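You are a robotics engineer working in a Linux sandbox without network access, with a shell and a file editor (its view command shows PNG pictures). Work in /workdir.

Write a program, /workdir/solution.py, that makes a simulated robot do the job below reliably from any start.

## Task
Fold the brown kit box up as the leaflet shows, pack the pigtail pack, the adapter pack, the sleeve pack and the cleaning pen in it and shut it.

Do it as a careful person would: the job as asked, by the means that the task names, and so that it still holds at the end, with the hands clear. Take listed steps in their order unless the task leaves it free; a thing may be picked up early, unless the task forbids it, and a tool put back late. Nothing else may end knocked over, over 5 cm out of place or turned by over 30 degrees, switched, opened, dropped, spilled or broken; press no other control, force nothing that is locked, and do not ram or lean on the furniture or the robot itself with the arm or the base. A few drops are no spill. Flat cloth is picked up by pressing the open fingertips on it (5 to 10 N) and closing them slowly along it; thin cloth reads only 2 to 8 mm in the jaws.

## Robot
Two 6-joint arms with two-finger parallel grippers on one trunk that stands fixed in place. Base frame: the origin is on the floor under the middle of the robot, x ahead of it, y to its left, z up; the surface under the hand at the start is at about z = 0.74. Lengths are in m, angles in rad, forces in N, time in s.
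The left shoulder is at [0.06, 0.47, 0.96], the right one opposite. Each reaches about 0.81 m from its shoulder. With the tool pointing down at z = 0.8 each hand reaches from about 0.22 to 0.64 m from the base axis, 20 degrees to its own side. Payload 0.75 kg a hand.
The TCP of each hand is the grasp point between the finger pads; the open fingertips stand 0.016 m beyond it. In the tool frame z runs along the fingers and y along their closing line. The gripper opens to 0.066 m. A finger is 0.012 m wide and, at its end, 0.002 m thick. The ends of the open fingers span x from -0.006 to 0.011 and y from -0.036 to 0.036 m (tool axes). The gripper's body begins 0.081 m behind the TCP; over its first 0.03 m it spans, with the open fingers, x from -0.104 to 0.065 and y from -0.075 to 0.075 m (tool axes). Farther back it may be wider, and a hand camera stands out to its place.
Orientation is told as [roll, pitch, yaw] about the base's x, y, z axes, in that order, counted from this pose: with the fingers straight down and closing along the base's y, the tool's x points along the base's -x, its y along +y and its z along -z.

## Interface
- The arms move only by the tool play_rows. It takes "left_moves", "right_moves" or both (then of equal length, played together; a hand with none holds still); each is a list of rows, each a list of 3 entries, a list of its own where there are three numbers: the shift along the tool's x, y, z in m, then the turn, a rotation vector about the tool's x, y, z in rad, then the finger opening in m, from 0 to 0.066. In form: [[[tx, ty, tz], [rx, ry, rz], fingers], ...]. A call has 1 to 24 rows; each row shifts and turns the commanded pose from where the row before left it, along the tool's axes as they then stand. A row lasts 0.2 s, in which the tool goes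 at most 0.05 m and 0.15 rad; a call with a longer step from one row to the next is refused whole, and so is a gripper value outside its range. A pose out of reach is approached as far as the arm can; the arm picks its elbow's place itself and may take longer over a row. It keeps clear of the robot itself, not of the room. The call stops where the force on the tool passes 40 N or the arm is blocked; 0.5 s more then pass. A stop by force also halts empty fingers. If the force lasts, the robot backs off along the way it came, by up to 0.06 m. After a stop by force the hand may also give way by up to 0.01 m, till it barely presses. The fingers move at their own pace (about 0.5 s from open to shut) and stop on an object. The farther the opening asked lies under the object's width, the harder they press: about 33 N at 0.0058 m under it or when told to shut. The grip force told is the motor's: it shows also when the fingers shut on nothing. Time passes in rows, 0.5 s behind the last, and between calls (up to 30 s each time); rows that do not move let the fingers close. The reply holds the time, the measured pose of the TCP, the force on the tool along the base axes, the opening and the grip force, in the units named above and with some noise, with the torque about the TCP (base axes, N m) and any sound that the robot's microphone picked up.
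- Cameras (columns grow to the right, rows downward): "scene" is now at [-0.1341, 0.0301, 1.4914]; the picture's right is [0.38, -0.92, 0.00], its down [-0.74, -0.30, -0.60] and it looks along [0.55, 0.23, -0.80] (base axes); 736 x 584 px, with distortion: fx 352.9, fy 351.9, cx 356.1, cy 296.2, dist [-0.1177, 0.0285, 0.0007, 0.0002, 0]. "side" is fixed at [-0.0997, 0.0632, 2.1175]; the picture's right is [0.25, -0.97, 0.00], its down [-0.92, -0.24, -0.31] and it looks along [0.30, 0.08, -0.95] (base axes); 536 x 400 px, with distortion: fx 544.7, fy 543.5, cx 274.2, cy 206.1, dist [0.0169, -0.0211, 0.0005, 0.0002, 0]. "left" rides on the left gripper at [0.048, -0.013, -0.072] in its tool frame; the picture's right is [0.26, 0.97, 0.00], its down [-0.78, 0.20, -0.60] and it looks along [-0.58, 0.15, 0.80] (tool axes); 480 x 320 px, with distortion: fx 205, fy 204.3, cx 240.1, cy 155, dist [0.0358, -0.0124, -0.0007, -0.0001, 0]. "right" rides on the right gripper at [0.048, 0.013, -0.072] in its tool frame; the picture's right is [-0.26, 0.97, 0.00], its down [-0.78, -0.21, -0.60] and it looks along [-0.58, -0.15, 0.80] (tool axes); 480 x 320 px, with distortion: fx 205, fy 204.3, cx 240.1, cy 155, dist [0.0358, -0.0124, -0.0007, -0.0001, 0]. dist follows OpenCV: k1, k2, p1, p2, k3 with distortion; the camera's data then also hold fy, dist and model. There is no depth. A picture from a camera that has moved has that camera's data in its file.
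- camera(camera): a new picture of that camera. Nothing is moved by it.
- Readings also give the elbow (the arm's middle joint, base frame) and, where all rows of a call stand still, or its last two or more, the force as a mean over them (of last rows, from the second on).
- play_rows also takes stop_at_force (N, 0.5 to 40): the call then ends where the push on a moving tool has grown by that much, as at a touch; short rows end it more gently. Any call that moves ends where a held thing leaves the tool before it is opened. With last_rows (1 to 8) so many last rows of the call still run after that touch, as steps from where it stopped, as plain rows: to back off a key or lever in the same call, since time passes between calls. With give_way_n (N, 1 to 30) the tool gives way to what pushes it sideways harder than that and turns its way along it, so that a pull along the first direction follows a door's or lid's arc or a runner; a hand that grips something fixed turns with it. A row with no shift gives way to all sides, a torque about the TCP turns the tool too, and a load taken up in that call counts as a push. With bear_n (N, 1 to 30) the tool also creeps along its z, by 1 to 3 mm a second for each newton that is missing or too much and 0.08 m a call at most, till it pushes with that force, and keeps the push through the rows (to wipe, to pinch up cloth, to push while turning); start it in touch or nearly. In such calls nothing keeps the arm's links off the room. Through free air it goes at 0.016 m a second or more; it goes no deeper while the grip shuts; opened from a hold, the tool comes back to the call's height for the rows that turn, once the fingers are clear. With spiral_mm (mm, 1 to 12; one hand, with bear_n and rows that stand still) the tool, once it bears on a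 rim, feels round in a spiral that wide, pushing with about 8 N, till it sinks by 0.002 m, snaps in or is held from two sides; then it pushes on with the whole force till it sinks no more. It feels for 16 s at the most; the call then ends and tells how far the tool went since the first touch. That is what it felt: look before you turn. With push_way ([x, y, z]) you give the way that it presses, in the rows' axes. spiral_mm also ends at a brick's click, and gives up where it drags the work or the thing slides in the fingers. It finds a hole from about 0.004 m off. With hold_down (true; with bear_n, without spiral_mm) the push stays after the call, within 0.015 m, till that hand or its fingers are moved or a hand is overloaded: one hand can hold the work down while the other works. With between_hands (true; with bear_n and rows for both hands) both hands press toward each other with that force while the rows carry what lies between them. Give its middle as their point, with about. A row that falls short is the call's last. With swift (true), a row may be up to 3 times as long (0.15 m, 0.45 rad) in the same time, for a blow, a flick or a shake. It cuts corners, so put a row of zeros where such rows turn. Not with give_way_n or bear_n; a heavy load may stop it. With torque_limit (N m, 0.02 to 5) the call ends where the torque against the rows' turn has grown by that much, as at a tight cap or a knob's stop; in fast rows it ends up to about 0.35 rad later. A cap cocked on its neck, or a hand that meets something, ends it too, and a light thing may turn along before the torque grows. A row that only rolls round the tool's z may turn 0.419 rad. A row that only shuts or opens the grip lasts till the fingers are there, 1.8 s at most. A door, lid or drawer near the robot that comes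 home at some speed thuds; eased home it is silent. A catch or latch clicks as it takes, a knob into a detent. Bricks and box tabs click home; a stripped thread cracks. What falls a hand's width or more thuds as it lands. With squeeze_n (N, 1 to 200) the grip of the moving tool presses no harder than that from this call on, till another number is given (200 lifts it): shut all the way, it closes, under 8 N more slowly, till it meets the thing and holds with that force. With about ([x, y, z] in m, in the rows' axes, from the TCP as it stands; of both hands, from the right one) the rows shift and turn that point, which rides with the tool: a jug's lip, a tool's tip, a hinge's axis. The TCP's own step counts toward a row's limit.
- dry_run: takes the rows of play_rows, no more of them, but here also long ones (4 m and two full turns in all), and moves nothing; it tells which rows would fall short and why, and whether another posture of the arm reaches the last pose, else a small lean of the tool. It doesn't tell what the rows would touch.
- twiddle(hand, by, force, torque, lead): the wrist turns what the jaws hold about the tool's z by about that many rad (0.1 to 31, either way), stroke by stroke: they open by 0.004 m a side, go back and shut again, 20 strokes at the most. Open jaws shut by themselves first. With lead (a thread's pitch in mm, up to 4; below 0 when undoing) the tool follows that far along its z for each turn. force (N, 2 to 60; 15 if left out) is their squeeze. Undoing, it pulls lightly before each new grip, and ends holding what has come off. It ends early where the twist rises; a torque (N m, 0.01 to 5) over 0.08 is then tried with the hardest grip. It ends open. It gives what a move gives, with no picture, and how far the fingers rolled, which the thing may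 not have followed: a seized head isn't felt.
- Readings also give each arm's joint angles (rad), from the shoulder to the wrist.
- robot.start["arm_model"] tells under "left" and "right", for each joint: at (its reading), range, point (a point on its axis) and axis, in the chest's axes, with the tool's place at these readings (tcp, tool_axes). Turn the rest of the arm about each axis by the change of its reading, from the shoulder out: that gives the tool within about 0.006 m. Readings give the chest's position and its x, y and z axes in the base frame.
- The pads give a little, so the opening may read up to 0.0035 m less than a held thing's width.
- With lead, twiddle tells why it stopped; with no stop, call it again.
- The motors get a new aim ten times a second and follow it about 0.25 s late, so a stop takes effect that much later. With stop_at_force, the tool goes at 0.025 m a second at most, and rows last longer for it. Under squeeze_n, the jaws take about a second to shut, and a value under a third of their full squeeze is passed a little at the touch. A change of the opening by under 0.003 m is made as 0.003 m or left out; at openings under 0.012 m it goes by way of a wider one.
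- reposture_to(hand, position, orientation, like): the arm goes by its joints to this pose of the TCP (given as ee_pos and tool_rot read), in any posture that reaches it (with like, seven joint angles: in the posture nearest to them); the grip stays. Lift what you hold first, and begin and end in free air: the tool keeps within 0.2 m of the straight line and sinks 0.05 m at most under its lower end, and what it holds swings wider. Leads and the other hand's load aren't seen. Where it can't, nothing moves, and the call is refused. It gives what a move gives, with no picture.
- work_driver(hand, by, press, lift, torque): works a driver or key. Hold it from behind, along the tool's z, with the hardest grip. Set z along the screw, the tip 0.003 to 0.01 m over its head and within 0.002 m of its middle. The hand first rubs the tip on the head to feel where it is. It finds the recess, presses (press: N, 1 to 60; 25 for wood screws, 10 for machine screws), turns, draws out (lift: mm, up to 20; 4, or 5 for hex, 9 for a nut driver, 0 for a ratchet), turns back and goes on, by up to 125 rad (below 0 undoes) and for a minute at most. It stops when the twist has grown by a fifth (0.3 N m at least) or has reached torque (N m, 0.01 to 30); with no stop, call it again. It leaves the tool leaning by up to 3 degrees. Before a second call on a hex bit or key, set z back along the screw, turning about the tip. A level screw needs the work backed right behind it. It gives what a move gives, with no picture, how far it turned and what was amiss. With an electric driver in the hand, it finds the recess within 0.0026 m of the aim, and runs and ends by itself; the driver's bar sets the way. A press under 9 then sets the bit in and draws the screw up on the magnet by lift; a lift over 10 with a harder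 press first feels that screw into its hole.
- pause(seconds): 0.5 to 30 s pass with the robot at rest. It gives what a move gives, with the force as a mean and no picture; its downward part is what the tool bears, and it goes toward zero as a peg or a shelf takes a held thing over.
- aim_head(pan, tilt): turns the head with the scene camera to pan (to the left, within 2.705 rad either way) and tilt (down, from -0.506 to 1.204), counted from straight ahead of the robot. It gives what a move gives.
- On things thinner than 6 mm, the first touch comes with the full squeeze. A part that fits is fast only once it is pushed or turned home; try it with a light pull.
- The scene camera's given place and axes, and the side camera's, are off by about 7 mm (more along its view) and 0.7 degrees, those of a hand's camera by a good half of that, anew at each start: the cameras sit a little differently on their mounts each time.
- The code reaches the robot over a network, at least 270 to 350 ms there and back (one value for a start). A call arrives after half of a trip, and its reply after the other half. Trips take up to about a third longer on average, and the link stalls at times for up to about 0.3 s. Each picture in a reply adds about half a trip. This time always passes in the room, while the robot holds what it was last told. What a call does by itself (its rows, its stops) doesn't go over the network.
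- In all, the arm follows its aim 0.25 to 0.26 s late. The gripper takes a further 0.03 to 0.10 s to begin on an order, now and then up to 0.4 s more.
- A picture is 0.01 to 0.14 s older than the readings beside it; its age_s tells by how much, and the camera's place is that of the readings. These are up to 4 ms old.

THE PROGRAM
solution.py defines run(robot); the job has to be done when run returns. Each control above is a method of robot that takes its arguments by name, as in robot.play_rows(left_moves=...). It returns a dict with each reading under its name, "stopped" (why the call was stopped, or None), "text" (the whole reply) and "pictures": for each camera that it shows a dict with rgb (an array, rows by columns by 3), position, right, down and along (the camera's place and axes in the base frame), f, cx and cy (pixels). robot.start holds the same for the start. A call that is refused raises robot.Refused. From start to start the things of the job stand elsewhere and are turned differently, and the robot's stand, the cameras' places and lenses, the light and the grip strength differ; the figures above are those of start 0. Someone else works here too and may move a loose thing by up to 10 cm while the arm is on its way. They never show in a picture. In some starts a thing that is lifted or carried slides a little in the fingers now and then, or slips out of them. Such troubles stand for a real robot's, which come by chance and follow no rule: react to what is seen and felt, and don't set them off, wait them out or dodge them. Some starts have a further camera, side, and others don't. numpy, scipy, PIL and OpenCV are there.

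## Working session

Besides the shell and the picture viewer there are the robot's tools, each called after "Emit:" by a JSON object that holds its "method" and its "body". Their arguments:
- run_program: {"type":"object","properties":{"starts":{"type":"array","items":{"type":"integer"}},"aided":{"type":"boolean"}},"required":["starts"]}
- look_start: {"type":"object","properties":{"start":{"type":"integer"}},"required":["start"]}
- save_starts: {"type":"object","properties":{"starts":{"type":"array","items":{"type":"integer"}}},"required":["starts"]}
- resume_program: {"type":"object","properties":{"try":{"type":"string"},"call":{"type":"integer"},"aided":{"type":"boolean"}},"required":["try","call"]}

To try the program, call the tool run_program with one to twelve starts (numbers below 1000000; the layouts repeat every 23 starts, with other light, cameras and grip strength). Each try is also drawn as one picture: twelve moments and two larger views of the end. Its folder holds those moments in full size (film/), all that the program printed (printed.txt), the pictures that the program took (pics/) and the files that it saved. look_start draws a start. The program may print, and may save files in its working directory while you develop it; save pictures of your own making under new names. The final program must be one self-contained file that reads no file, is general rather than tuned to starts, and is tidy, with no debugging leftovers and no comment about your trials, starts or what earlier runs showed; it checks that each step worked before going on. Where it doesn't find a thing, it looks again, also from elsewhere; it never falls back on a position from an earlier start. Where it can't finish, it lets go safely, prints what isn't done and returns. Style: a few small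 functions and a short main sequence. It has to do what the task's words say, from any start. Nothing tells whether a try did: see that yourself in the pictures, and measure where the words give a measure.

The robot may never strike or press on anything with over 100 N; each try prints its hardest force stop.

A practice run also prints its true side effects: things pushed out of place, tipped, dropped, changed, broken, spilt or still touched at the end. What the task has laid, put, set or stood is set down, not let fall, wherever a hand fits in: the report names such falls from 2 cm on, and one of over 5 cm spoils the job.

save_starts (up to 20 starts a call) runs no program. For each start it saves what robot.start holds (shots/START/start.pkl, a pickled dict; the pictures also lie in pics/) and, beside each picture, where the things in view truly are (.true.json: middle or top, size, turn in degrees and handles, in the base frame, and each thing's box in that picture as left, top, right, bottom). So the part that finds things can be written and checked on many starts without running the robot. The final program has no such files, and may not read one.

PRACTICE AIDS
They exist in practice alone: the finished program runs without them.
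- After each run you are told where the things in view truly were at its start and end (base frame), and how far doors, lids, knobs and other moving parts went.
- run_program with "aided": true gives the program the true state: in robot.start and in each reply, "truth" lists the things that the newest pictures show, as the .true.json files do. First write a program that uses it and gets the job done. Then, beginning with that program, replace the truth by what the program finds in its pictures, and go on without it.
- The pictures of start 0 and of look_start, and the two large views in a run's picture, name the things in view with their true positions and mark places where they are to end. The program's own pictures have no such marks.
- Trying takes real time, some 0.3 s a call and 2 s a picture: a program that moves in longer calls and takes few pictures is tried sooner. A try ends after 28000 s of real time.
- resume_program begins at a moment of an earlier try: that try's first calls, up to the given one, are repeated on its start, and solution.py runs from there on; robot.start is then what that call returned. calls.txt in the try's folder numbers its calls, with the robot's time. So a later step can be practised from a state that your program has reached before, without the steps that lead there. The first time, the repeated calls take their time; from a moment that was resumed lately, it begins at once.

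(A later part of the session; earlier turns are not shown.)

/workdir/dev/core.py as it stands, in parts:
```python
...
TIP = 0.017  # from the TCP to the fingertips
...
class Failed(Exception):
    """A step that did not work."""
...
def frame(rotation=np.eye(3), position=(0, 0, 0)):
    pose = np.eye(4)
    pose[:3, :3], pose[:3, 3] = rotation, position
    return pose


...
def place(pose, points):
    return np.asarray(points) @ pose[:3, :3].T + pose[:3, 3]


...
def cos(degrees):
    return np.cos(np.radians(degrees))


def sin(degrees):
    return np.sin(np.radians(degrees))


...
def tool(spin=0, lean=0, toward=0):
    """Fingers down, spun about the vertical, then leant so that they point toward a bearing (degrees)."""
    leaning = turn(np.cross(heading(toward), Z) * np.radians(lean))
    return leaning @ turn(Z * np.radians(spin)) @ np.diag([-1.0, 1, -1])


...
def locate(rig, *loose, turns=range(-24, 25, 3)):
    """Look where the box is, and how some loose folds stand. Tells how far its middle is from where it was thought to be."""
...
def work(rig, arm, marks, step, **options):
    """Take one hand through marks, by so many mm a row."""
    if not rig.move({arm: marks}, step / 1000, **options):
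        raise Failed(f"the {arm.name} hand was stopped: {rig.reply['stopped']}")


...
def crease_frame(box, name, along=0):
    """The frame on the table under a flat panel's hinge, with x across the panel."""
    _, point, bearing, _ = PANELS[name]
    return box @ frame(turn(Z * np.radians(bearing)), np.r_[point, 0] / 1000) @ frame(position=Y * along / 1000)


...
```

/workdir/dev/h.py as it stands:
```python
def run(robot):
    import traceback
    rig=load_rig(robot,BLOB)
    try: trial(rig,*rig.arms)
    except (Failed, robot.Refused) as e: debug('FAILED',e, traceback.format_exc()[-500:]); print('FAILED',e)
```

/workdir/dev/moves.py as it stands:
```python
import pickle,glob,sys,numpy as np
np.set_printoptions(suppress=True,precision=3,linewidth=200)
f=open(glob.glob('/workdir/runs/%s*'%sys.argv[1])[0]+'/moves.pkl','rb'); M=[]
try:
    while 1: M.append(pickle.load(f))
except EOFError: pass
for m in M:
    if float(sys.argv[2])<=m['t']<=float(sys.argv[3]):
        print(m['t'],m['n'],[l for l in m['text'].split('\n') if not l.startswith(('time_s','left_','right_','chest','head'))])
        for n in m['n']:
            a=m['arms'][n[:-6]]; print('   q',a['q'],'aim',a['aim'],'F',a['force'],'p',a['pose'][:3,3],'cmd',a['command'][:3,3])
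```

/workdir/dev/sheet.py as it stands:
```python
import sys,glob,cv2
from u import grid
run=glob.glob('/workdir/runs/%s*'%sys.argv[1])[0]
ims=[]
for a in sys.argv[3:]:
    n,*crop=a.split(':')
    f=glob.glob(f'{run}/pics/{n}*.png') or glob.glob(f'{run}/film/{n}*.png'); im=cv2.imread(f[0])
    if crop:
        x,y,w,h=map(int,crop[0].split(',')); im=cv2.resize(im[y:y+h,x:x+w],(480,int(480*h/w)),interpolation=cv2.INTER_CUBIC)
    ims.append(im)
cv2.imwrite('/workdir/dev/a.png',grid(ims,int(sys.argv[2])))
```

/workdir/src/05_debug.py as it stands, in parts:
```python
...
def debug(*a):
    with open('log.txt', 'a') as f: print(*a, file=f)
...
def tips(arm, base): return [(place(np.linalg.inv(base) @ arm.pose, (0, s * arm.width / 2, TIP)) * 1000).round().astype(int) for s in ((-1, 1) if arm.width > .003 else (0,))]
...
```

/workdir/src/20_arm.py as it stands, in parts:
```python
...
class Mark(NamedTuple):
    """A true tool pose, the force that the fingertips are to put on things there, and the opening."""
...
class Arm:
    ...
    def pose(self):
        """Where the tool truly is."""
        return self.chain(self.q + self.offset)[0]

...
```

View /workdir/runs/092_start12/film.png

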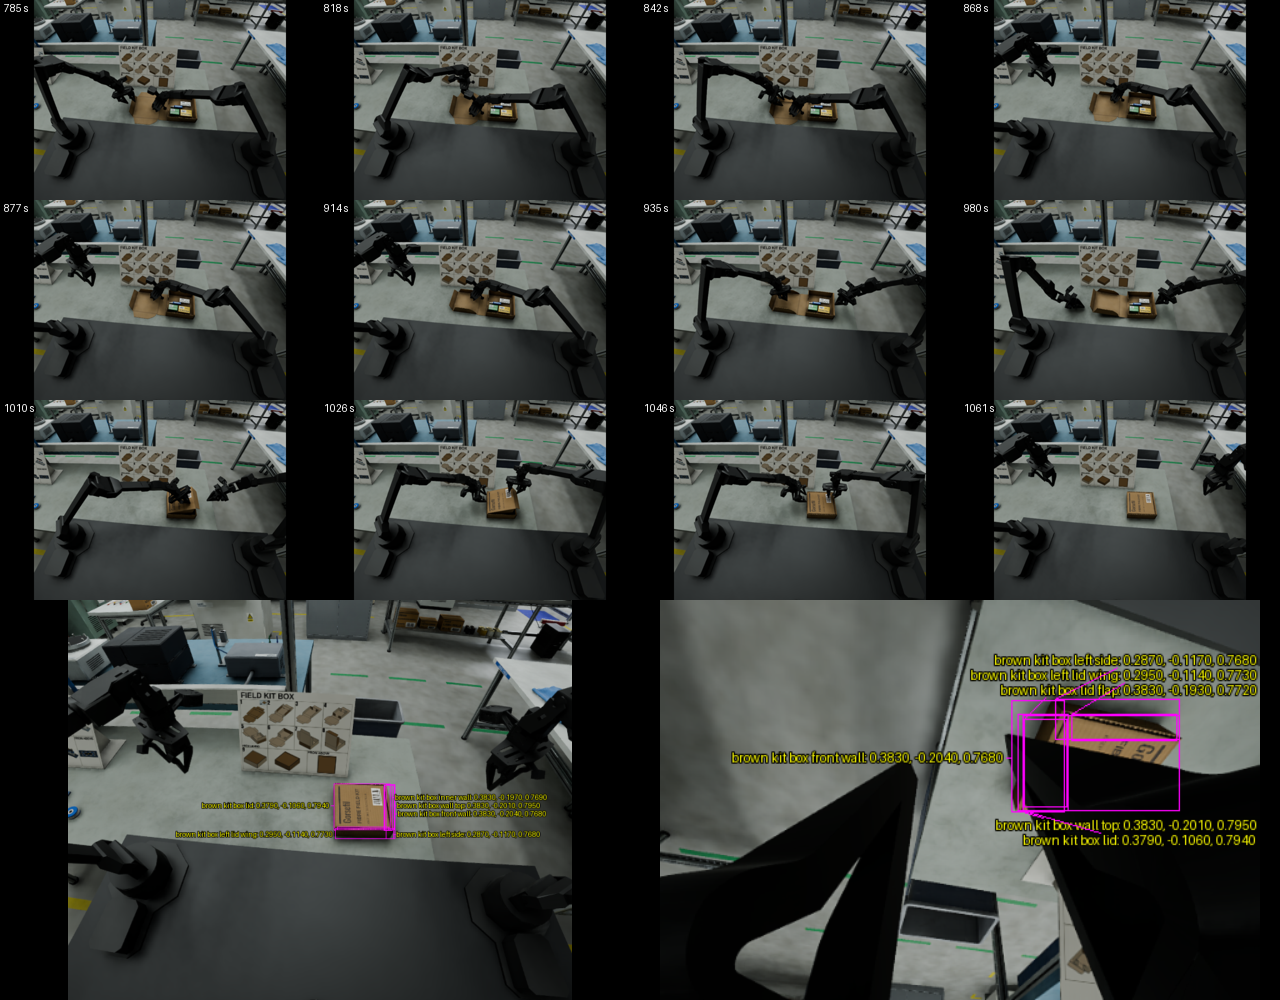

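```bash
cd /workdir; nproc; free -g | head -2; ./mk.py; cat dev/go.py; (timeout 550 python3 dev/fake.py 0 6 13 17 2>&1 | tail -8)
```

```text
2
               total        used        free      shared  buff/cache   available
Mem:               3           0           3           0           0           3
def run(robot):
    import traceback
    rig = load_rig(robot, BLOB) if 'BLOB' in globals() else Rig(robot)
    names = [step.__name__ for _, step in STEPS]
    try:
        for name, step in STEPS[names.index(FIRST):names.index(FINAL) + 1]:
            debug('=====', step.__name__); save_rig(rig, step.__name__)
            step(rig)
        save_rig(rig, 'end'); print('done')
    except (Failed, robot.Refused) as e:
        debug('FAILED', e, traceback.format_exc()[-700:]); print('FAILED in', step.__name__, str(e)[:200]); withdraw(rig)
    except Exception:
        debug(traceback.format_exc()); print(traceback.format_exc()[-600:])
layout 0 about 738 s pigR sleR adaR cleR sleR adaR pigR (11 s)
layout 6 about 733 s adaR sleR draw-pig pigR cleR sleR adaR (10 s)
layout 13 about 748 s draw-pig draw-pig pigR cleR cleR pigR sleR adaR (11 s)
layout 17 about 727 s adaR cleR cleR adaR sleR pigR (9 s)
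```

Emit:
{"method": "run_program", "body": {"starts": [0], "aided": true}}

```text
start 0: the program ran to its end; ended at 373 s after 212 calls; force stops 0; side effects: none; picture: runs/093_start0/film.png
truly, at the start (base frame, m): brown kit box middle [0.378, 0.22, 0.741], turned -21.0 degrees; pigtail pack middle [0.481, -0.012, 0.75], turned -12.0 degrees; brown kit box inside top [0.379, 0.221, 0.743], turned -21.0 degrees; adapter pack middle [0.443, -0.103, 0.751], turned 118.0 degrees; sleeve pack middle [0.244, -0.035, 0.749], turned -13.0 degrees; cleaning pen middle [0.29, -0.108, 0.749], turned 3.0 degrees; brown kit box inner wall middle [0.315, 0.054, 0.741], turned to -0.0 degrees (shut 90.0, open 0.0); brown kit box front wall middle [0.336, 0.109, 0.741], turned to -0.0 degrees (shut 90.0, open 0.0); brown kit box wall top middle [0.325, 0.081, 0.741], turned to -0.0 degrees (shut 90.0, open 0.0); brown kit box left front ear middle [0.226, 0.152, 0.741], turned to -0.0 degrees (shut 90.0, open 0.0); brown kit box left side middle [0.268, 0.262, 0.741], turned to 0.0 degrees (shut 90.0, open 0.0); brown kit box right front ear middle [0.446, 0.068, 0.741], turned to -0.0 degrees (shut 90.0, open 0.0); brown kit box right side middle [0.488, 0.177, 0.741], turned to 0.0 degrees (shut 90.0, open 0.0); brown kit box back wall middle [0.42, 0.33, 0.741], turned to -0.0 degrees (shut 90.0, open 0.0); brown kit box left back ear middle [0.31, 0.371, 0.741], turned to 0.0 degrees (shut 90.0, open 0.0); brown kit box right back ear middle [0.53, 0.287, 0.741], turned to 0.0 degrees (shut 90.0, open 0.0)
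truly, at the end (base frame, m): brown kit box middle [0.398, 0.203, 0.742], turned -4.0 degrees; pigtail pack middle [0.393, -0.155, 0.75], turned -44.0 degrees; brown kit box inside top [0.398, 0.205, 0.743], turned -4.0 degrees; adapter pack middle [0.443, -0.103, 0.751], turned 118.0 degrees; sleeve pack middle [0.531, -0.109, 0.749], turned -89.0 degrees; cleaning pen middle [0.29, -0.108, 0.749], turned 3.0 degrees; brown kit box left back ear middle [0.289, 0.33, 0.742], turned to 0.0 degrees (shut 90.0, open 0.0); brown kit box left lid wing middle [0.308, 0.446, 0.742], turned to 0.1 degrees (shut 90.0, open 0.0); brown kit box left side middle [0.28, 0.212, 0.742], turned to 0.0 degrees (shut 90.0, open 0.0); brown kit box back wall middle [0.407, 0.321, 0.742], turned to -0.0 degrees (shut 90.0, open 0.0); brown kit box lid middle [0.416, 0.434, 0.741], turned to 0.0 degrees (shut 90.0, open 0.0); brown kit box right back ear middle [0.508, 0.313, 0.766], turned to 0.0 degrees (shut 90.0, open 0.0); brown kit box lid flap middle [0.424, 0.542, 0.742], turned to 0.0 degrees (shut 90.0, open 0.0); brown kit box left front ear middle [0.271, 0.095, 0.742], turned to 0.0 degrees (shut 90.0, open 0.0); brown kit box right side middle [0.499, 0.196, 0.766], turned to 67.8 degrees (shut 90.0, open 0.0); brown kit box right lid wing middle [0.523, 0.429, 0.742], turned to 0.1 degrees (shut 90.0, open 0.0)
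truly, parts that move: brown kit box inner wall turns from 90 (shut) to 0 (open) degrees: -0 at the start, -0 to 0.1 on the way, 0 at the end; brown kit box front wall turns from 90 (shut) to 0 (open) degrees: -0 at the start, -0 to -0 on the way, 0 at the end; brown kit box wall top turns from 90 (shut) to 0 (open) degrees: -0 at the start, -0.1 to -0 on the way, -0 at the end; brown kit box left front ear turns from 90 (shut) to 0 (open) degrees: -0 at the start, -0 to -0 on the way, 0 at the end; brown kit box left side turns from 90 (shut) to 0 (open) degrees: 0 at the start, 0 to 0.2 on the way, 0 at the end; brown kit box right front ear turns from 90 (shut) to 0 (open) degrees: -0 at the start, -0 to -0 on the way, 0 at the end; brown kit box right side turns from 90 (shut) to 0 (open) degrees: 0 at the start, 0 to 128.8 on the way, 67.8 at the end; brown kit box back wall turns from 90 (shut) to 0 (open) degrees: -0 at the start, -0 to -0 on the way, -0 at the end
FAILED in raise_sides the near side could not be lifted
```

Emit:
{"method": "run_program", "body": {"starts": [13], "aided": true}}

```text
start 13: the program ran to its end; ended at 195 s after 102 calls; force stops 0; side effects: none; picture: runs/094_start13/film.png
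truly, at the start (base frame, m): brown kit box middle [0.249, 0.192, 0.741], turned -2.0 degrees; pigtail pack middle [0.479, 0.066, 0.75], turned 141.0 degrees; brown kit box inside top [0.249, 0.194, 0.743], turned -2.0 degrees; adapter pack middle [0.409, -0.168, 0.751], turned 13.0 degrees; sleeve pack middle [0.269, -0.157, 0.749], turned -69.0 degrees; cleaning pen middle [0.368, -0.037, 0.749], turned -175.0 degrees; brown kit box right side middle [0.367, 0.187, 0.741], turned to 0.0 degrees (shut 90.0, open 0.0); brown kit box right back ear middle [0.372, 0.305, 0.741], turned to 0.0 degrees (shut 90.0, open 0.0); brown kit box right front ear middle [0.362, 0.07, 0.741], turned to -0.0 degrees (shut 90.0, open 0.0); brown kit box back wall middle [0.254, 0.31, 0.741], turned to -0.0 degrees (shut 90.0, open 0.0); brown kit box front wall middle [0.244, 0.074, 0.741], turned to -0.0 degrees (shut 90.0, open 0.0); brown kit box inner wall middle [0.242, 0.015, 0.741], turned to -0.0 degrees (shut 90.0, open 0.0); brown kit box wall top middle [0.243, 0.044, 0.741], turned to -0.0 degrees (shut 90.0, open 0.0); leaflet middle [0.667, 0.137, 0.873], turned -91.0 degrees; brown kit box right lid wing middle [0.367, 0.422, 0.741], turned to 0.0 degrees (shut 90.0, open 0.0); brown kit box left side middle [0.131, 0.197, 0.741], turned to 0.0 degrees (shut 90.0, open 0.0)
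truly, at the end (base frame, m): brown kit box middle [0.249, 0.192, 0.742], turned -2.0 degrees; pigtail pack middle [0.514, -0.132, 0.75], turned 135.0 degrees; brown kit box inside top [0.249, 0.194, 0.743], turned -2.0 degrees; adapter pack middle [0.409, -0.168, 0.751], turned 13.0 degrees; sleeve pack middle [0.269, -0.157, 0.749], turned -69.0 degrees; cleaning pen middle [0.356, -0.108, 0.749], turned 177.0 degrees; brown kit box back wall middle [0.254, 0.311, 0.741], turned to 0.0 degrees (shut 90.0, open 0.0); brown kit box lid middle [0.259, 0.423, 0.741], turned to 0.0 degrees (shut 90.0, open 0.0); brown kit box left back ear middle [0.136, 0.315, 0.741], turned to 0.0 degrees (shut 90.0, open 0.0); brown kit box left lid wing middle [0.151, 0.431, 0.741], turned to 0.0 degrees (shut 90.0, open 0.0); brown kit box right back ear middle [0.372, 0.305, 0.741], turned to 0.0 degrees (shut 90.0, open 0.0); brown kit box right lid wing middle [0.367, 0.422, 0.741], turned to 0.0 degrees (shut 90.0, open 0.0); brown kit box lid flap middle [0.264, 0.532, 0.741], turned to 0.0 degrees (shut 90.0, open 0.0); brown kit box left side middle [0.131, 0.197, 0.742], turned to -0.0 degrees (shut 90.0, open 0.0); brown kit box right side middle [0.367, 0.187, 0.742], turned to -0.0 degrees (shut 90.0, open 0.0); brown kit box front wall middle [0.244, 0.074, 0.742], turned to -0.0 degrees (shut 90.0, open 0.0)
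truly, parts that move: brown kit box right side turns from 90 (shut) to 0 (open) degrees: 0 at the start, 0 to 0 on the way, -0 at the end; brown kit box right back ear turns from 90 (shut) to 0 (open) degrees: 0 at the start, 0 to 0 on the way, 0 at the end; brown kit box right front ear turns from 90 (shut) to 0 (open) degrees: -0 at the start, -0 to -0 on the way, -0 at the end; brown kit box back wall turns from 90 (shut) to 0 (open) degrees: -0 at the start, -0 to -0 on the way, 0 at the end; brown kit box front wall turns from 90 (shut) to 0 (open) degrees: -0 at the start, -0 to -0 on the way, -0 at the end; brown kit box inner wall turns from 90 (shut) to 0 (open) degrees: -0 at the start, -0 to -0 on the way, 0 at the end; brown kit box wall top turns from 90 (shut) to 0 (open) degrees: -0 at the start, -0 to -0 on the way, -0 at the end; brown kit box right lid wing turns from 90 (shut) to 0 (open) degrees: 0 at the start, 0 to 0 on the way, 0 at the end
FAILED in raise_sides the right hand was stopped: None
```

```bash
cd /workdir; ls -l --time-style=full-iso runs/09[34]*/{survey.pkl,film.png}; dev/l 093 | cut -c1-140; dev/l 094 | cut -c1-140
```

```text
-rw-r--r-- 1 agent agent 1260173 1970-01-01 00:00:00.000000000 +0000 runs/093_start0/film.png
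-rw-r--r-- 1 agent agent 6829265 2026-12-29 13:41:57.208926246 +0000 runs/093_start0/survey.pkl
-rw-r--r-- 1 agent agent 1245221 1970-01-01 00:00:00.000000000 +0000 runs/094_start13/film.png
-rw-r--r-- 1 agent agent 6829265 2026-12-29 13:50:46.848945604 +0000 runs/094_start13/survey.pkl
## 093_start0
===== survey
===== clear_table
items {'cle': array([ 0.278, -0.123, -0.234]), 'ada': array([ 0.442, -0.108, -0.992]), 'sle': array([ 0.246, -0.04 , -0.245]), 'pig': array(
blocking [(np.float64(-0.057), 'pigtail pack'), (np.float64(-0.038), 'sleeve pack')] [('pigtail pack', array([ 0.395, -0.165])), ('sleeve pa
  96 at item [0.378 0.220 -21] [  3 -33   7] [ 3 33  7] F [ -5 -12   3] w66.0 
 100 gripped [0.378 0.220 -21] [  4 -21   7] [ 4 26  8] F [3 9 5] w46.9 
 106 put [0.378 0.220 -21] [ 143 -368    8] [ 161 -325    8] F [-2 -2  6] w46.8 
items {'cle': array([ 0.274, -0.111,  0.125]), 'ada': array([ 0.445, -0.109, -1.092]), 'pig': array([ 0.395, -0.161, -0.793]), 'sle': array(
blocking [(np.float64(-0.04), 'sleeve pack')] [('sleeve pack', array([ 0.53, -0.12]))]
 126 at item [0.378 0.220 -21] [  1 -25   7] [ 1 28  7] F [1 1 4] w52.9 
 130 gripped [0.378 0.220 -21] [  0 -15   6] [ 0 18  6] F [-1 -2  3] w33.0 
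 137 put [0.378 0.220 -21] [ 245 -261    8] [ 276 -249    8] F [0 1 2] w33.0 
items {'cle': array([ 0.274, -0.111,  0.125]), 'ada': array([ 0.446, -0.109, -1.072]), 'pig': array([ 0.395, -0.161, -0.793]), 'sle': array(
===== raise_sides
 217 seated gf 6.1 [0.343 0.197 -2] [51  1 -1] [-6  1  5] F [11  1  2] w57.4 
 220 lifted gf 0.0 [0.340 0.198 -1] [ 23 -11  28] [-32  -9  35] F [ 9 -4 -4] w55.4 
 230 seated gf 5.1 [0.341 0.197 -1] [51  1 -1] [-6  1  5] F [12 -1  4] w56.9 
 233 lifted gf 4.5 [0.338 0.198 0] Rs=37 [39  4 30] [-18   4  36] F [14 -2 -6] w56.8 
 235 set [0.338 0.197 0] Rs=14 [60  0 11] [ 5  0 16] F [-4  1  2] w55.4 
 241 folded gf 1.7 [0.338 0.197 0] Rs=129 [-30  -2  35] [-85  -2  43] F [10 -6 -2] w56.2 
 249 far side [0.338 0.197 1] Rs=69 [-104  144  322] [-77 192 321] F [ 4 -2  3] w55.4 
 288 seated gf 5.1 [0.392 0.199 0] [-4  0  5] [53 -1  0] F [12 -4  3] w57.2 
 291 lifted gf 0.0 [0.393 0.199 0] [-26  -3  39] [29 -2 33] F [ 0  0 -6] w55.6 
 301 seated gf 4.9 [0.393 0.199 -1] [-3  0  5] [53 -1  0] F [14 -6  2] w57.1 
 304 lifted gf 0.0 [0.394 0.199 -1] [-27  -3  41] [28 -1 35] F [-2  2 -5] w55.6 
 315 seated gf 5.6 [0.394 0.199 -1] [-3  1  5] [54  0  0] F [12 -2  5] w57.4 
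 318 lifted gf 0.0 [0.395 0.199 -2] [-27  -3  39] [28 -1 33] F [ 0  1 -6] w55.6 
 328 seated gf 5.3 [0.395 0.199 -2] [-4  1  5] [53  0  0] F [13 -4  6] w57.4 
 331 lifted gf 0.0 [0.396 0.199 -2] [-26  -2  40] [29 -1 34] F [-1  0 -6] w55.6 
 341 seated gf 5.7 [0.397 0.199 -3] [-5  1  6] [52  0  0] F [13 -5  4] w57.1 
 344 lifted gf 0.0 [0.398 0.199 -3] [-26  -3  39] [29 -1 33] F [-1  0 -4] w55.6 
 355 seated gf 5.7 [0.398 0.199 -3] [-4  2  5] [53  1  0] F [12 -3  8] w57.4 
 358 lifted gf 0.1 [0.399 0.199 -4] [-25  -2  39] [30  0 33] F [ 0  0 -5] w55.6 
FAILED the near side could not be lifted Traceback (most recent call last):
  File "solution.py", line 1623, in run
    step(rig)
    ~~~~^^^^^
  File "solution.py", line 1126, in raise_sides
    lift(rig, left, name, 53.2, tool(90 * s), 20 * s)
    ~~~~^^^^^^^^^^^^^^^^^^^^^^^^^^^^^^^^^^^^^^^^^^^^^
  File "solution.py", line 1088, in lift
    raise Failed(f"the {name} could not be lifted")
<run_path>.Failed: the near side could not be lifted
## 094_start13
===== survey
===== clear_table
items {'cle': array([ 0.376, -0.032,  0.085]), 'ada': array([ 0.412, -0.165,  0.254]), 'pig': array([ 0.485,  0.067, -0.693]), 'sle': array(
blocking [(np.float64(-0.084), 'pigtail pack'), (np.float64(-0.051), 'cleaning pen')] [('pigtail pack', array([ 0.515, -0.135])), ('cleaning
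  81 drawn [0.249 0.192 -2] [ 214 -165   23] F [ 5 12  3] w0.0 
items {'cle': array([ 0.376, -0.032,  0.085]), 'ada': array([ 0.412, -0.165,  0.254]), 'pig': array([ 0.462,  0.018, -0.693]), 'sle': array(
blocking [(np.float64(-0.083), 'pigtail pack'), (np.float64(-0.051), 'cleaning pen')] [('pigtail pack', array([ 0.515, -0.135])), ('cleaning
 104 drawn [0.249 0.192 -2] [ 205 -221   20] F [ 8 12  1] w0.0 
items {'cle': array([ 0.397, -0.045, -0.094]), 'ada': array([ 0.411, -0.166,  0.274]), 'pig': array([ 0.451, -0.037, -0.713]), 'sle': array(
blocking [(np.float64(-0.062), 'pigtail pack'), (np.float64(-0.039), 'cleaning pen')] [('pigtail pack', array([ 0.515, -0.135])), ('cleaning
 124 at item [0.249 0.192 -2] [ -3 -31   8] [-3 35  7] F [-1  3  3] w66.0 
 128 gripped [0.249 0.192 -2] [ -3 -23   7] [-3 24  6] F [-1  1  6] w46.9 
 134 put [0.249 0.192 -2] [ 260 -330   10] [ 292 -295   10] F [2 2 8] w46.9 
items {'cle': array([ 0.37 , -0.042, -0.105]), 'ada': array([ 0.412, -0.165,  0.254]), 'pig': array([ 0.517, -0.131, -0.793]), 'sle': array(
blocking [(np.float64(-0.042), 'cleaning pen')] [('cleaning pen', array([ 0.335, -0.21 ]))]
 156 at item [0.249 0.192 -2] [ -2 -18   7] [-1 20  7] F [0 1 3] w38.0 
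 161 gripped [0.249 0.192 -2] [-2 -9  4] [-2  8  4] F [-3 -7  1] w17.5 
 167 put [0.249 0.192 -2] [ 127 -302    7] [ 126 -285    7] F [1 0 2] w17.5 
items {'cle': array([ 0.367, -0.105, -0.065]), 'ada': array([ 0.412, -0.165,  0.254]), 'pig': array([ 0.518, -0.13 , -0.793]), 'sle': array(
===== raise_sides
   STOP 187.1 None right hand out of reach, approached as far as the arm can: row 2 (row 2: the arm would meet the robot's body; short by 0.
FAILED the right hand was stopped: None ides
    bring(rig, side_station(rig, "far side", 1), FRONT_END, BACK_WALL)
    ~~~~~^^^^^^^^^^^^^^^^^^^^^^^^^^^^^^^^^^^^^^^^^^^^^^^^^^^^^^^^^^^^^
  File "solution.py", line 1037, in bring
    hold(rig, holder)
    ~~~~^^^^^^^^^^^^^
  File "solution.py", line 1008, in hold
    return press(rig, arm, spot(rig.box, how.point, rig.box[:3, :3].T @ arm.goal[:3, :3]), how.force)
  File "solution.py", line 998, in press
    work(rig, arm, [Mark(pose, arm.push - more * Z)], 4)
    ~~~~^^^^^^^^^^^^^^^^^^^^^^^^^^^^^^^^^^^^^^^^^^^^^^^^
  File "solution.py", line 942, in work
    raise Failed(f"the {arm.name} hand was stopped: {rig.reply['stopped']}")
<run_path>.Failed: the right hand was stopped: None
```

```bash
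cd /workdir; python3 dev/moves.py 093 283 293 | grep -v "^[0-9]" | cut -c1-200; grep -n " 28[89]\.\| 29[12]\." runs/093*/calls.txt; ls runs/093*/pics | grep left.png | tail -16 | tr '\n' ' '; grep -A3 "^calibration" runs/093*/log.txt | tail -4; grep "station\|located\|pressed" runs/093*/log.txt | tail -18
```

```text
   q [ 0.907  0.142  2.192 -0.084  0.797  2.635] aim [ 0.909  0.15   2.183 -0.085  0.798  2.64 ] F [ 1.2 -0.1  3.6] p [0.268 0.215 0.842] cmd [0.266 0.225 0.837]
   q [ 0.908  0.34   2.226 -0.118  0.569  2.681] aim [ 0.909  0.346  2.221 -0.123  0.565  2.687] F [ 1.1 -0.3  2.1] p [0.268 0.214 0.773] cmd [0.266 0.226 0.767]
   q [ 0.885  0.392  2.204 -0.131  0.532  2.662] aim [ 0.887  0.395  2.201 -0.128  0.535  2.671] F [-11.8   3.9   3.2] p [0.279 0.214 0.759] cmd [0.294 0.224 0.761]
   q [ 0.828  0.31   2.168 -0.108  0.616  2.612] aim [ 0.863  0.314  2.171 -0.102  0.643  2.618] F [-0.1 -0.1 -5.7] p [0.302 0.216 0.793] cmd [0.305 0.223 0.798]
160:160 288.2 s play_rows
161:161 288.5 s camera
162:162 291.0 s play_rows
163:163 291.3 s camera
153_left.png 157_left.png 160_left.png 164_left.png 185_left.png 187_left.png 195_left.png 197_left.png 204_left.png 206_left.png 213_left.png 215_left.png 222_left.png 224_left.png 231_left.png 233_left.png calibration [391, 208, 210, 163, 138, 160, 173, 158, 119, 316, 316, 231, 109] rms 0.57 2.3
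[-0.0061  0.0183  0.0077  0.0009  0.0001  0.0126] [[ 0.021  -0.0003  0.0002 -0.0161 -0.039  -0.0677 -0.0003  0.002  -0.0043  0.0009  0.0022  0.0055]
 [-0.0081  0.009  -0.01   -0.0306  0.0378  0.035  -0.     -0.0016  0.0059 -0.0005 -0.0001  0.0117]]
located [0.382 0.213] -21.6 {} [361, 361] [0.378 0.220 -21]
   pressed right 16 10.0 [ 0.   2.8 16.1]
station 0.345 0.195 [0.345 0.195] 0.0 0.062
located [0.349 0.195] -3.2 {} [278, 275] [0.345 0.201 -3]
   pressed right 22 13.0 [ 7.7 11.8 22.5]
located [0.347 0.191] -3.2 {} [276, 276] [0.343 0.197 -3]
located [0.345 0.192] -1.5 {} [240, 240] [0.340 0.197 -1]
station 0.399 0.195 [0.399 0.195] 0.0 0.018
located [0.388 0.197] 2.8 {} [349, 349] [0.383 0.203 3]
located [0.401 0.195] 4.1 {} [344, 344] [0.396 0.202 5]
located [0.401 0.196] 4.0 {} [300, 300] [0.396 0.202 5]
   pressed left 14 9.0 [-0.1  1.3 22.3]
located [0.397 0.193] 0.1 {} [354, 354] [0.392 0.199 1]
located [0.397 0.193] 0.1 {} [355, 354] [0.392 0.199 1]
located [0.398 0.193] -1.0 {} [301, 301] [0.393 0.199 0]
located [0.399 0.193] -1.8 {} [304, 304] [0.394 0.199 -1]
located [0.4   0.193] -2.3 {} [301, 301] [0.395 0.199 -2]
located [0.4   0.193] -2.8 {} [295, 295] [0.396 0.199 -2]
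located [0.402 0.192] -3.8 {} [303, 303] [0.398 0.199 -3]
```

```bash
cd /workdir/dev; python3 sheet.py 093 2 153:200,40,240,160 185:60,40,240,160 157 187; cat grip.py
```

```text
import pickle,glob,sys,re,numpy as np
np.set_printoptions(suppress=True,precision=1,linewidth=200)
f=open(glob.glob('/workdir/runs/%s*'%sys.argv[1])[0]+'/moves.pkl','rb'); M=[]
try:
    while 1: M.append(pickle.load(f))
except EOFError: pass
for m in M:
    if float(sys.argv[2])<=m['t']<=float(sys.argv[3]):
        for n in m['n']:
            s=n[:-6]; a=m['arms'][s]; g=lambda k: re.search(s+'_'+k+': (.*)',m['text']).group(1)
            print(m['t'],s[0],m['n'][n],m['options'],'w',g('grip_width'),'gf',g('grip_force'),'F',a['force'],'T',g('ft_torque'),'dq',1000*(a['q']-a['aim']),'p',1000*(a['pose'][:3,3]-m['box'][:3,3]))
```

View /workdir/dev/a.png

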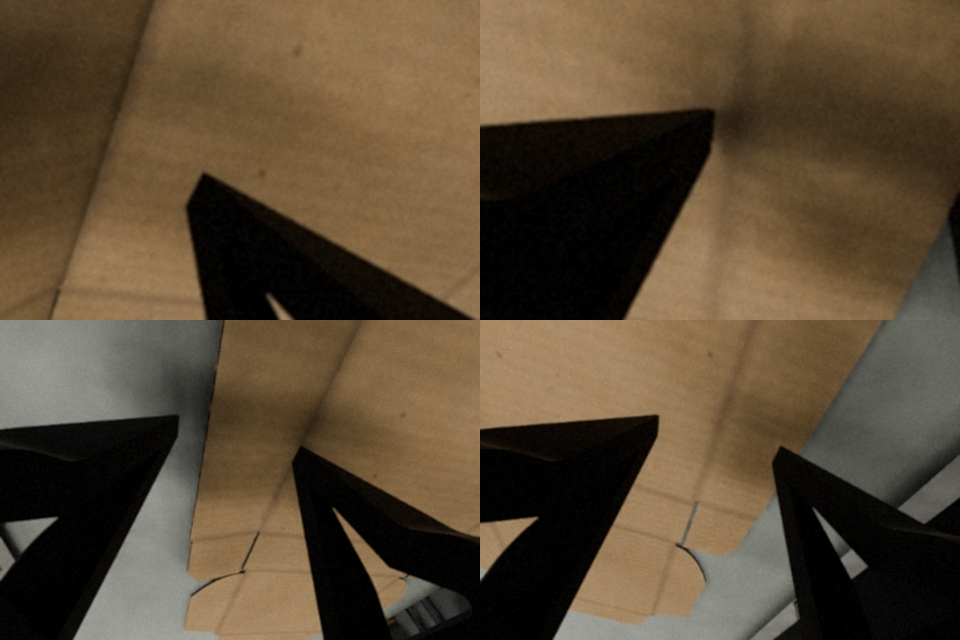

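```bash
cd /workdir/dev; ls ../runs/093*/pics | grep left.png | tail -20 | head -6 | tr '\n' ' '; python3 sheet.py 093 2 185 185:255,95,90,60 204:255,95,90,60 231:255,95,90,60
```

```text
019_left.png 141_left.png 144_left.png 151_left.png 153_left.png 157_left.png 
```

View /workdir/dev/a.png

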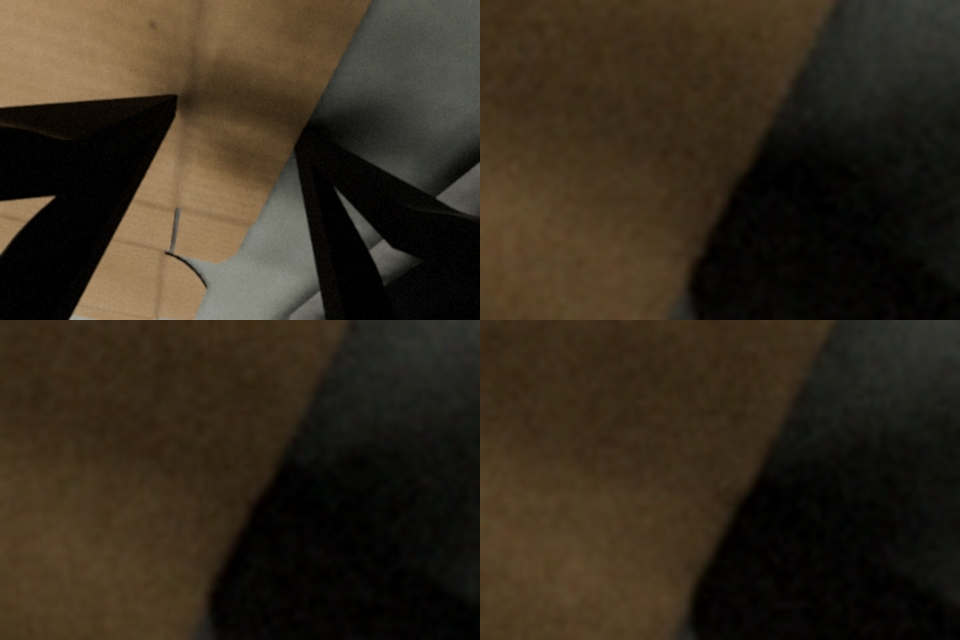

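```bash
cd /workdir; sed -n 150,161p runs/093*/calls.txt; cat > dev/e48.py <<'E'
def angle_of(rig, arm, name):
    return [t['now'] for t in rig.robot.camera(camera=arm.name).get('truth') or [] if t['name'].endswith(name)]
def tryit(rig, arm, name, att, along, true, lean=5, down=3, N=6, step=8, angle=11, keep=0, width=53.2):
    locate(rig)
    mark = partial(finger, crease_frame(rig.box, name, along), att, lean=lean)
    rig.go(arm, mark(width + 9, 12).pose, grip=0.056)
    outside = arm.goal
    work(rig, arm, [Mark(frame(position=-0.0125 * Z) @ outside, -down * Z), *[mark(width, -0.5, push=(-f, 0, -down)) for f in (0, N)]], 4, wait=1)
    a = (arm.grip_force, tips(arm, mark.args[0]), (mark.args[0][:3, :3].T @ arm.force).round(), (1000 * (arm.q - arm.aim)).round())
    work(rig, arm, [mark(width * cos(a), width * sin(a), push=(-N, 0, -keep)) for a in np.linspace(0, angle, 3)[1:]], step)
    debug(dict(lean=lean, down=down, N=N, step=step, keep=keep), *a, '->', angle_of(rig, arm, true), arm.grip_force, tips(arm, mark.args[0]), (1000 * (arm.q - arm.aim)).round())
    work(rig, arm, [mark(width * cos(angle), width * sin(angle)), outside], 10)
def trial(rig,L,R):
    go = partial(tryit, rig, L, "near side", tool(-90), -20, 'left side')
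    for k in (dict(), dict(down=7), dict(N=3), dict(N=3, down=7), dict(lean=12), dict(lean=12, down=7), dict(lean=0, down=7), dict(step=2), dict(step=2, down=7), dict(N=9, down=7)):
        go(**k)
E
./mk.py dev/e48.py 093 285.0
```

```text
150 267.4 s play_rows
151 270.0 s play_rows
152 272.4 s play_rows
153 275.4 s play_rows
154 275.7 s camera
155 277.5 s play_rows
156 277.8 s camera
157 279.3 s play_rows
158 283.6 s play_rows
159 285.4 s play_rows
160 288.2 s play_rows
161 288.5 s camera
093_start0 ['158 283.6 s play_rows']
```

Emit:
{"method": "resume_program", "body": {"try": "093_start0", "call": 158, "aided": true}}

```text
start 0: the program ran to its end; ended at 368 s after 60 calls; force stops 0; side effects: kit box is still touched; picture: runs/095_start0/film.png
truly, at the start (base frame, m): brown kit box middle [0.378, 0.22, 0.741], turned -21.0 degrees; pigtail pack middle [0.481, -0.012, 0.75], turned -12.0 degrees; brown kit box inside top [0.379, 0.221, 0.743], turned -21.0 degrees; adapter pack middle [0.443, -0.103, 0.751], turned 118.0 degrees; sleeve pack middle [0.244, -0.035, 0.749], turned -13.0 degrees; cleaning pen middle [0.29, -0.108, 0.749], turned 3.0 degrees; brown kit box inner wall middle [0.315, 0.054, 0.741], turned to -0.0 degrees (shut 90.0, open 0.0); brown kit box front wall middle [0.336, 0.109, 0.741], turned to -0.0 degrees (shut 90.0, open 0.0); brown kit box wall top middle [0.325, 0.081, 0.741], turned to -0.0 degrees (shut 90.0, open 0.0); brown kit box left front ear middle [0.226, 0.152, 0.741], turned to -0.0 degrees (shut 90.0, open 0.0); brown kit box left side middle [0.268, 0.262, 0.741], turned to 0.0 degrees (shut 90.0, open 0.0); brown kit box right front ear middle [0.446, 0.068, 0.741], turned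 to -0.0 degrees (shut 90.0, open 0.0); brown kit box right side middle [0.488, 0.177, 0.741], turned to 0.0 degrees (shut 90.0, open 0.0); brown kit box back wall middle [0.42, 0.33, 0.741], turned to -0.0 degrees (shut 90.0, open 0.0); brown kit box left back ear middle [0.31, 0.371, 0.741], turned to 0.0 degrees (shut 90.0, open 0.0); brown kit box right back ear middle [0.53, 0.287, 0.741], turned to 0.0 degrees (shut 90.0, open 0.0)
truly, at the end (base frame, m): brown kit box middle [0.407, 0.197, 0.741], turned -8.0 degrees; pigtail pack middle [0.393, -0.155, 0.75], turned -44.0 degrees; brown kit box inside top [0.407, 0.198, 0.743], turned -8.0 degrees; adapter pack middle [0.443, -0.103, 0.751], turned 118.0 degrees; sleeve pack middle [0.531, -0.109, 0.749], turned -89.0 degrees; cleaning pen middle [0.29, -0.108, 0.749], turned 3.0 degrees; brown kit box front wall middle [0.391, 0.08, 0.742], turned to 0.0 degrees (shut 90.0, open 0.0); brown kit box left side middle [0.29, 0.213, 0.742], turned to 0.2 degrees (shut 90.0, open 0.0); brown kit box wall top middle [0.386, 0.05, 0.742], turned to -0.0 degrees (shut 90.0, open 0.0); brown kit box inner wall middle [0.382, 0.021, 0.742], turned to 0.0 degrees (shut 90.0, open 0.0); brown kit box left back ear middle [0.306, 0.329, 0.742], turned to 0.0 degrees (shut 90.0, open 0.0); brown kit box right front ear middle [0.491, 0.066, 0.766], turned to 0.0 degrees (shut 90.0, open 0.0); brown kit box left front ear middle [0.274, 0.096, 0.742], turned to 0.1 degrees (shut 90.0, open 0.0); brown kit box right side middle [0.507, 0.183, 0.766], turned to 67.8 degrees (shut 90.0, open 0.0); brown kit box back wall middle [0.423, 0.314, 0.741], turned to -0.0 degrees (shut 90.0, open 0.0); brown kit box left lid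 wing middle [0.332, 0.444, 0.742], turned to 0.1 degrees (shut 90.0, open 0.0)
truly, parts that move: brown kit box inner wall turns from 90 (shut) to 0 (open) degrees: -0 at the start, -0 to 0.1 on the way, 0 at the end; brown kit box front wall turns from 90 (shut) to 0 (open) degrees: -0 at the start, -0 to -0 on the way, 0 at the end; brown kit box wall top turns from 90 (shut) to 0 (open) degrees: -0 at the start, -0.1 to -0 on the way, -0 at the end; brown kit box left front ear turns from 90 (shut) to 0 (open) degrees: -0 at the start, -0 to 0.1 on the way, 0.1 at the end; brown kit box left side turns from 90 (shut) to 0 (open) degrees: 0 at the start, 0 to 8.2 on the way, 0.2 at the end; brown kit box right front ear turns from 90 (shut) to 0 (open) degrees: -0 at the start, -0 to -0 on the way, 0 at the end; brown kit box right side turns from 90 (shut) to 0 (open) degrees: 0 at the start, 0 to 128.8 on the way, 67.8 at the end; brown kit box back wall turns from 90 (shut) to 0 (open) degrees: -0 at the start, -0 to -0 on the way, -0 at the end
```

```bash
cd /workdir; dev/l 095 >/dev/null; grep -v "^located" runs/095*/log.txt | tr -d "'" | cut -c1-240
```

```text
{lean: 5, down: 3, N: 6, step: 8, keep: 0} 5.8 [array([-3,  0,  5]), array([54, -1,  0])] [12. -3.  6.] [ -2.  -3.   1.   4.  -0. -19.] -> [8.2] 4.3 [array([-4, -1, 12]), array([53, -1,  7])] [ -4.   7.   4.   6. -12. -12.]
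{lean: 5, down: 7, N: 6, step: 8, keep: 0} 4.7 [array([-4, -1,  5]), array([52, -1,  0])] [10. -3.  7.] [-4. -4.  4. -2. -7. -6.] -> [8.1] 5.0 [array([-5, -1, 12]), array([52, -1,  7])] [ -6.  10.  -2.   6.  -6. -12.]
{lean: 5, down: 3, N: 3, step: 8, keep: 0} 4.5 [array([-3,  0,  4]), array([54,  0, -1])] [11. -4.  8.] [ -1.   1.  -2.   3.   3. -14.] -> [7.9] 3.1 [array([-3,  0, 11]), array([53,  0,  6])] [ -0.  11.   1.   5. -10.  -9.]
{lean: 5, down: 7, N: 3, step: 8, keep: 0} 2.9 [array([-3,  0,  4]), array([54,  0,  0])] [ 9. -4.  6.] [ 0.  1. -2.  1.  5. -4.] -> [8.0] 2.8 [array([-3,  0, 12]), array([53,  0,  7])] [ -1.   9.  -1.   9.  -5. -12.]
{lean: 12, down: 3, N: 6, step: 8, keep: 0} 3.5 [array([-4,  1, 13]), array([51,  1,  1])] [10. -3.  3.] [ -5.  -7.   4.  -6. -11.   2.] -> [0.0] 0.0 [array([-14,  -2,  25]), array([41, -1, 13])] [-32.  -3.  -8.   2. -12.  -8.]
{lean: 12, down: 7, N: 6, step: 8, keep: 0} 3.4 [array([-4, -2, 12]), array([51, -2,  0])] [ 9. -3.  6.] [-13.  -6.   6.   5. -11. -20.] -> [0.1] 0.0 [array([-11,  -3,  23]), array([43, -2, 11])] [-26.   0.  -7.   2.  -7. -11.]
{lean: 0, down: 7, N: 6, step: 8, keep: 0} 4.2 [array([-7,  4,  3]), array([50,  4,  2])] [10. -3. 10.] [ -1. -10.   3.   5. -21.  -9.] -> [-0.0] 0.1 [array([-19,  -1,  13]), array([36,  0, 11])] [-30.   0.  -9.  -3. -32.  -4.]
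{lean: 5, down: 3, N: 6, step: 2, keep: 0} 5.7 [array([-4,  1,  5]), array([53,  1,  0])] [13. -3.  4.] [ -2.  -2.   0.   8.  -5. -15.] -> [7.3] 4.9 [array([-4,  1, 12]), array([53,  0,  7])] [ -1.  11.  -0.   4. -13. -13.]
{lean: 5, down: 7, N: 6, step: 2, keep: 0} 4.0 [array([-5, -1,  6]), array([51, -1,  1])] [ 9. -3.  4.] [ -9.  -6.   5.   5. -11. -15.] -> [6.4] 4.3 [array([-6, -1, 11]), array([51, -1,  6])] [ -7.  12.  -0.  -0. -14.  -9.]
{lean: 5, down: 7, N: 9, step: 8, keep: 0} 6.3 [array([-9, -2,  6]), array([48, -2,  0])] [14. -6.  2.] [-17.  -2.   1.   3. -15. -26.] -> [7.7] 4.9 [array([-9, -2, 12]), array([48, -2,  7])] [-16.  12.  -4.  -2. -15. -11.]
```

```bash
cd /workdir; cat > dev/e48.py <<'E'
def angle_of(rig, arm, name):
    return [t['now'] for t in rig.robot.camera(camera=arm.name).get('truth') or [] if t['name'].endswith(name)]
def tryit(rig, arm, name, att, along, true, lean=5, down=3, N=6, step=8, angle=11, n=2, pause=0, width=53.2):
    locate(rig)
    mark = partial(finger, crease_frame(rig.box, name, along), att, lean=lean)
    rig.go(arm, mark(width + 9, 12).pose, grip=0.056)
    outside = arm.goal
    work(rig, arm, [Mark(frame(position=-0.0125 * Z) @ outside, -down * Z), *[mark(width, -0.5, push=(-f, 0, -down)) for f in (0, N)]], 4, wait=1)
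    T = lambda: (place(np.linalg.inv(mark.args[0]) @ arm.pose, (0, np.sign((mark.args[0][:3,:3].T@arm.pose[:3,:3])[0,1]) * arm.width / 2, TIP)) * 1000).round(1)
    a = (arm.grip_force, T(), (mark.args[0][:3, :3].T @ arm.force).round(), (1000 * (arm.q - arm.aim)).round())
    if pause: angle_of(rig, arm, true)
    work(rig, arm, [mark(width * cos(a), width * sin(a), push=(-N, 0, 0)) for a in np.linspace(0, angle, n + 1)[1:]], step)
    debug(dict(angle=angle, n=n, N=N, pause=pause), *a, '->', angle_of(rig, arm, true), arm.grip_force, T(), (1000 * (arm.q - arm.aim)).round())
    work(rig, arm, [mark(width * cos(angle), width * sin(angle)), frame(position=Z * max(0, width * sin(angle) - 12) / 1000) @ outside, outside], 10)
    s = angle_of(rig, arm, true); debug('   set', s)
    if s and s[0] > 4: raise Failed('set')
def trial(rig,L,R):
    go = partial(tryit, rig, L, "near side", tool(-90), -20, 'left side')
    for k in (dict(pause=1), dict(angle=13.5, n=3, pause=1), dict(angle=13.5, n=3), dict(angle=16, n=4), dict(angle=18, n=4), dict(angle=18, n=4, N=3), dict(angle=36, n=8), dict(angle=36, n=8, N=3), dict(angle=36, n=3, step=20), dict(angle=36, n=20)):
        go(**k)
E
./mk.py dev/e48.py 093 285.0
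```

```text
093_start0 ['158 283.6 s play_rows']
```

Emit:
{"method": "resume_program", "body": {"try": "093_start0", "call": 158, "aided": true}}

```text
start 0: the program ran to its end; ended at 379 s after 72 calls; force stops 0; side effects: kit box is still touched; picture: runs/096_start0/film.png
truly, at the start (base frame, m): brown kit box middle [0.378, 0.22, 0.741], turned -21.0 degrees; pigtail pack middle [0.481, -0.012, 0.75], turned -12.0 degrees; brown kit box inside top [0.379, 0.221, 0.743], turned -21.0 degrees; adapter pack middle [0.443, -0.103, 0.751], turned 118.0 degrees; sleeve pack middle [0.244, -0.035, 0.749], turned -13.0 degrees; cleaning pen middle [0.29, -0.108, 0.749], turned 3.0 degrees; brown kit box inner wall middle [0.315, 0.054, 0.741], turned to -0.0 degrees (shut 90.0, open 0.0); brown kit box front wall middle [0.336, 0.109, 0.741], turned to -0.0 degrees (shut 90.0, open 0.0); brown kit box wall top middle [0.325, 0.081, 0.741], turned to -0.0 degrees (shut 90.0, open 0.0); brown kit box left front ear middle [0.226, 0.152, 0.741], turned to -0.0 degrees (shut 90.0, open 0.0); brown kit box left side middle [0.268, 0.262, 0.741], turned to 0.0 degrees (shut 90.0, open 0.0); brown kit box right front ear middle [0.446, 0.068, 0.741], turned to -0.0 degrees (shut 90.0, open 0.0); brown kit box right side middle [0.488, 0.177, 0.741], turned to 0.0 degrees (shut 90.0, open 0.0); brown kit box back wall middle [0.42, 0.33, 0.741], turned to -0.0 degrees (shut 90.0, open 0.0); brown kit box left back ear middle [0.31, 0.371, 0.741], turned to 0.0 degrees (shut 90.0, open 0.0); brown kit box right back ear middle [0.53, 0.287, 0.741], turned to 0.0 degrees (shut 90.0, open 0.0)
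truly, at the end (base frame, m): brown kit box middle [0.404, 0.198, 0.741], turned -7.0 degrees; pigtail pack middle [0.393, -0.155, 0.75], turned -44.0 degrees; brown kit box inside top [0.404, 0.199, 0.743], turned -7.0 degrees; adapter pack middle [0.443, -0.103, 0.751], turned 118.0 degrees; sleeve pack middle [0.531, -0.109, 0.749], turned -89.0 degrees; cleaning pen middle [0.29, -0.108, 0.749], turned 3.0 degrees; brown kit box front wall middle [0.39, 0.08, 0.742], turned to 0.0 degrees (shut 90.0, open 0.0); brown kit box left side middle [0.287, 0.211, 0.742], turned to 0.0 degrees (shut 90.0, open 0.0); brown kit box wall top middle [0.387, 0.05, 0.742], turned to -0.0 degrees (shut 90.0, open 0.0); brown kit box inner wall middle [0.384, 0.021, 0.742], turned to 0.0 degrees (shut 90.0, open 0.0); brown kit box left back ear middle [0.3, 0.328, 0.742], turned to 0.0 degrees (shut 90.0, open 0.0); brown kit box right front ear middle [0.491, 0.069, 0.766], turned to 0.0 degrees (shut 90.0, open 0.0); brown kit box left front ear middle [0.273, 0.094, 0.742], turned to 0.1 degrees (shut 90.0, open 0.0); brown kit box right side middle [0.505, 0.186, 0.766], turned to 67.8 degrees (shut 90.0, open 0.0); brown kit box back wall middle [0.417, 0.315, 0.741], turned to -0.0 degrees (shut 90.0, open 0.0); brown kit box left lid wing middle [0.324, 0.443, 0.742], turned to 0.1 degrees (shut 90.0, open 0.0)
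truly, parts that move: brown kit box inner wall turns from 90 (shut) to 0 (open) degrees: -0 at the start, -0 to -0 on the way, 0 at the end; brown kit box front wall turns from 90 (shut) to 0 (open) degrees: -0 at the start, -0 to -0 on the way, 0 at the end; brown kit box wall top turns from 90 (shut) to 0 (open) degrees: -0 at the start, -0 to -0 on the way, -0 at the end; brown kit box left front ear turns from 90 (shut) to 0 (open) degrees: -0 at the start, -0 to 0.1 on the way, 0.1 at the end; brown kit box left side turns from 90 (shut) to 0 (open) degrees: 0 at the start, 0 to 11.4 on the way, 0 at the end; brown kit box right front ear turns from 90 (shut) to 0 (open) degrees: -0 at the start, -0 to -0 on the way, 0 at the end; brown kit box right side turns from 90 (shut) to 0 (open) degrees: 0 at the start, 0 to 67.9 on the way, 67.8 at the end; brown kit box back wall turns from 90 (shut) to 0 (open) degrees: -0 at the start, -0 to -0 on the way, -0 at the end
```

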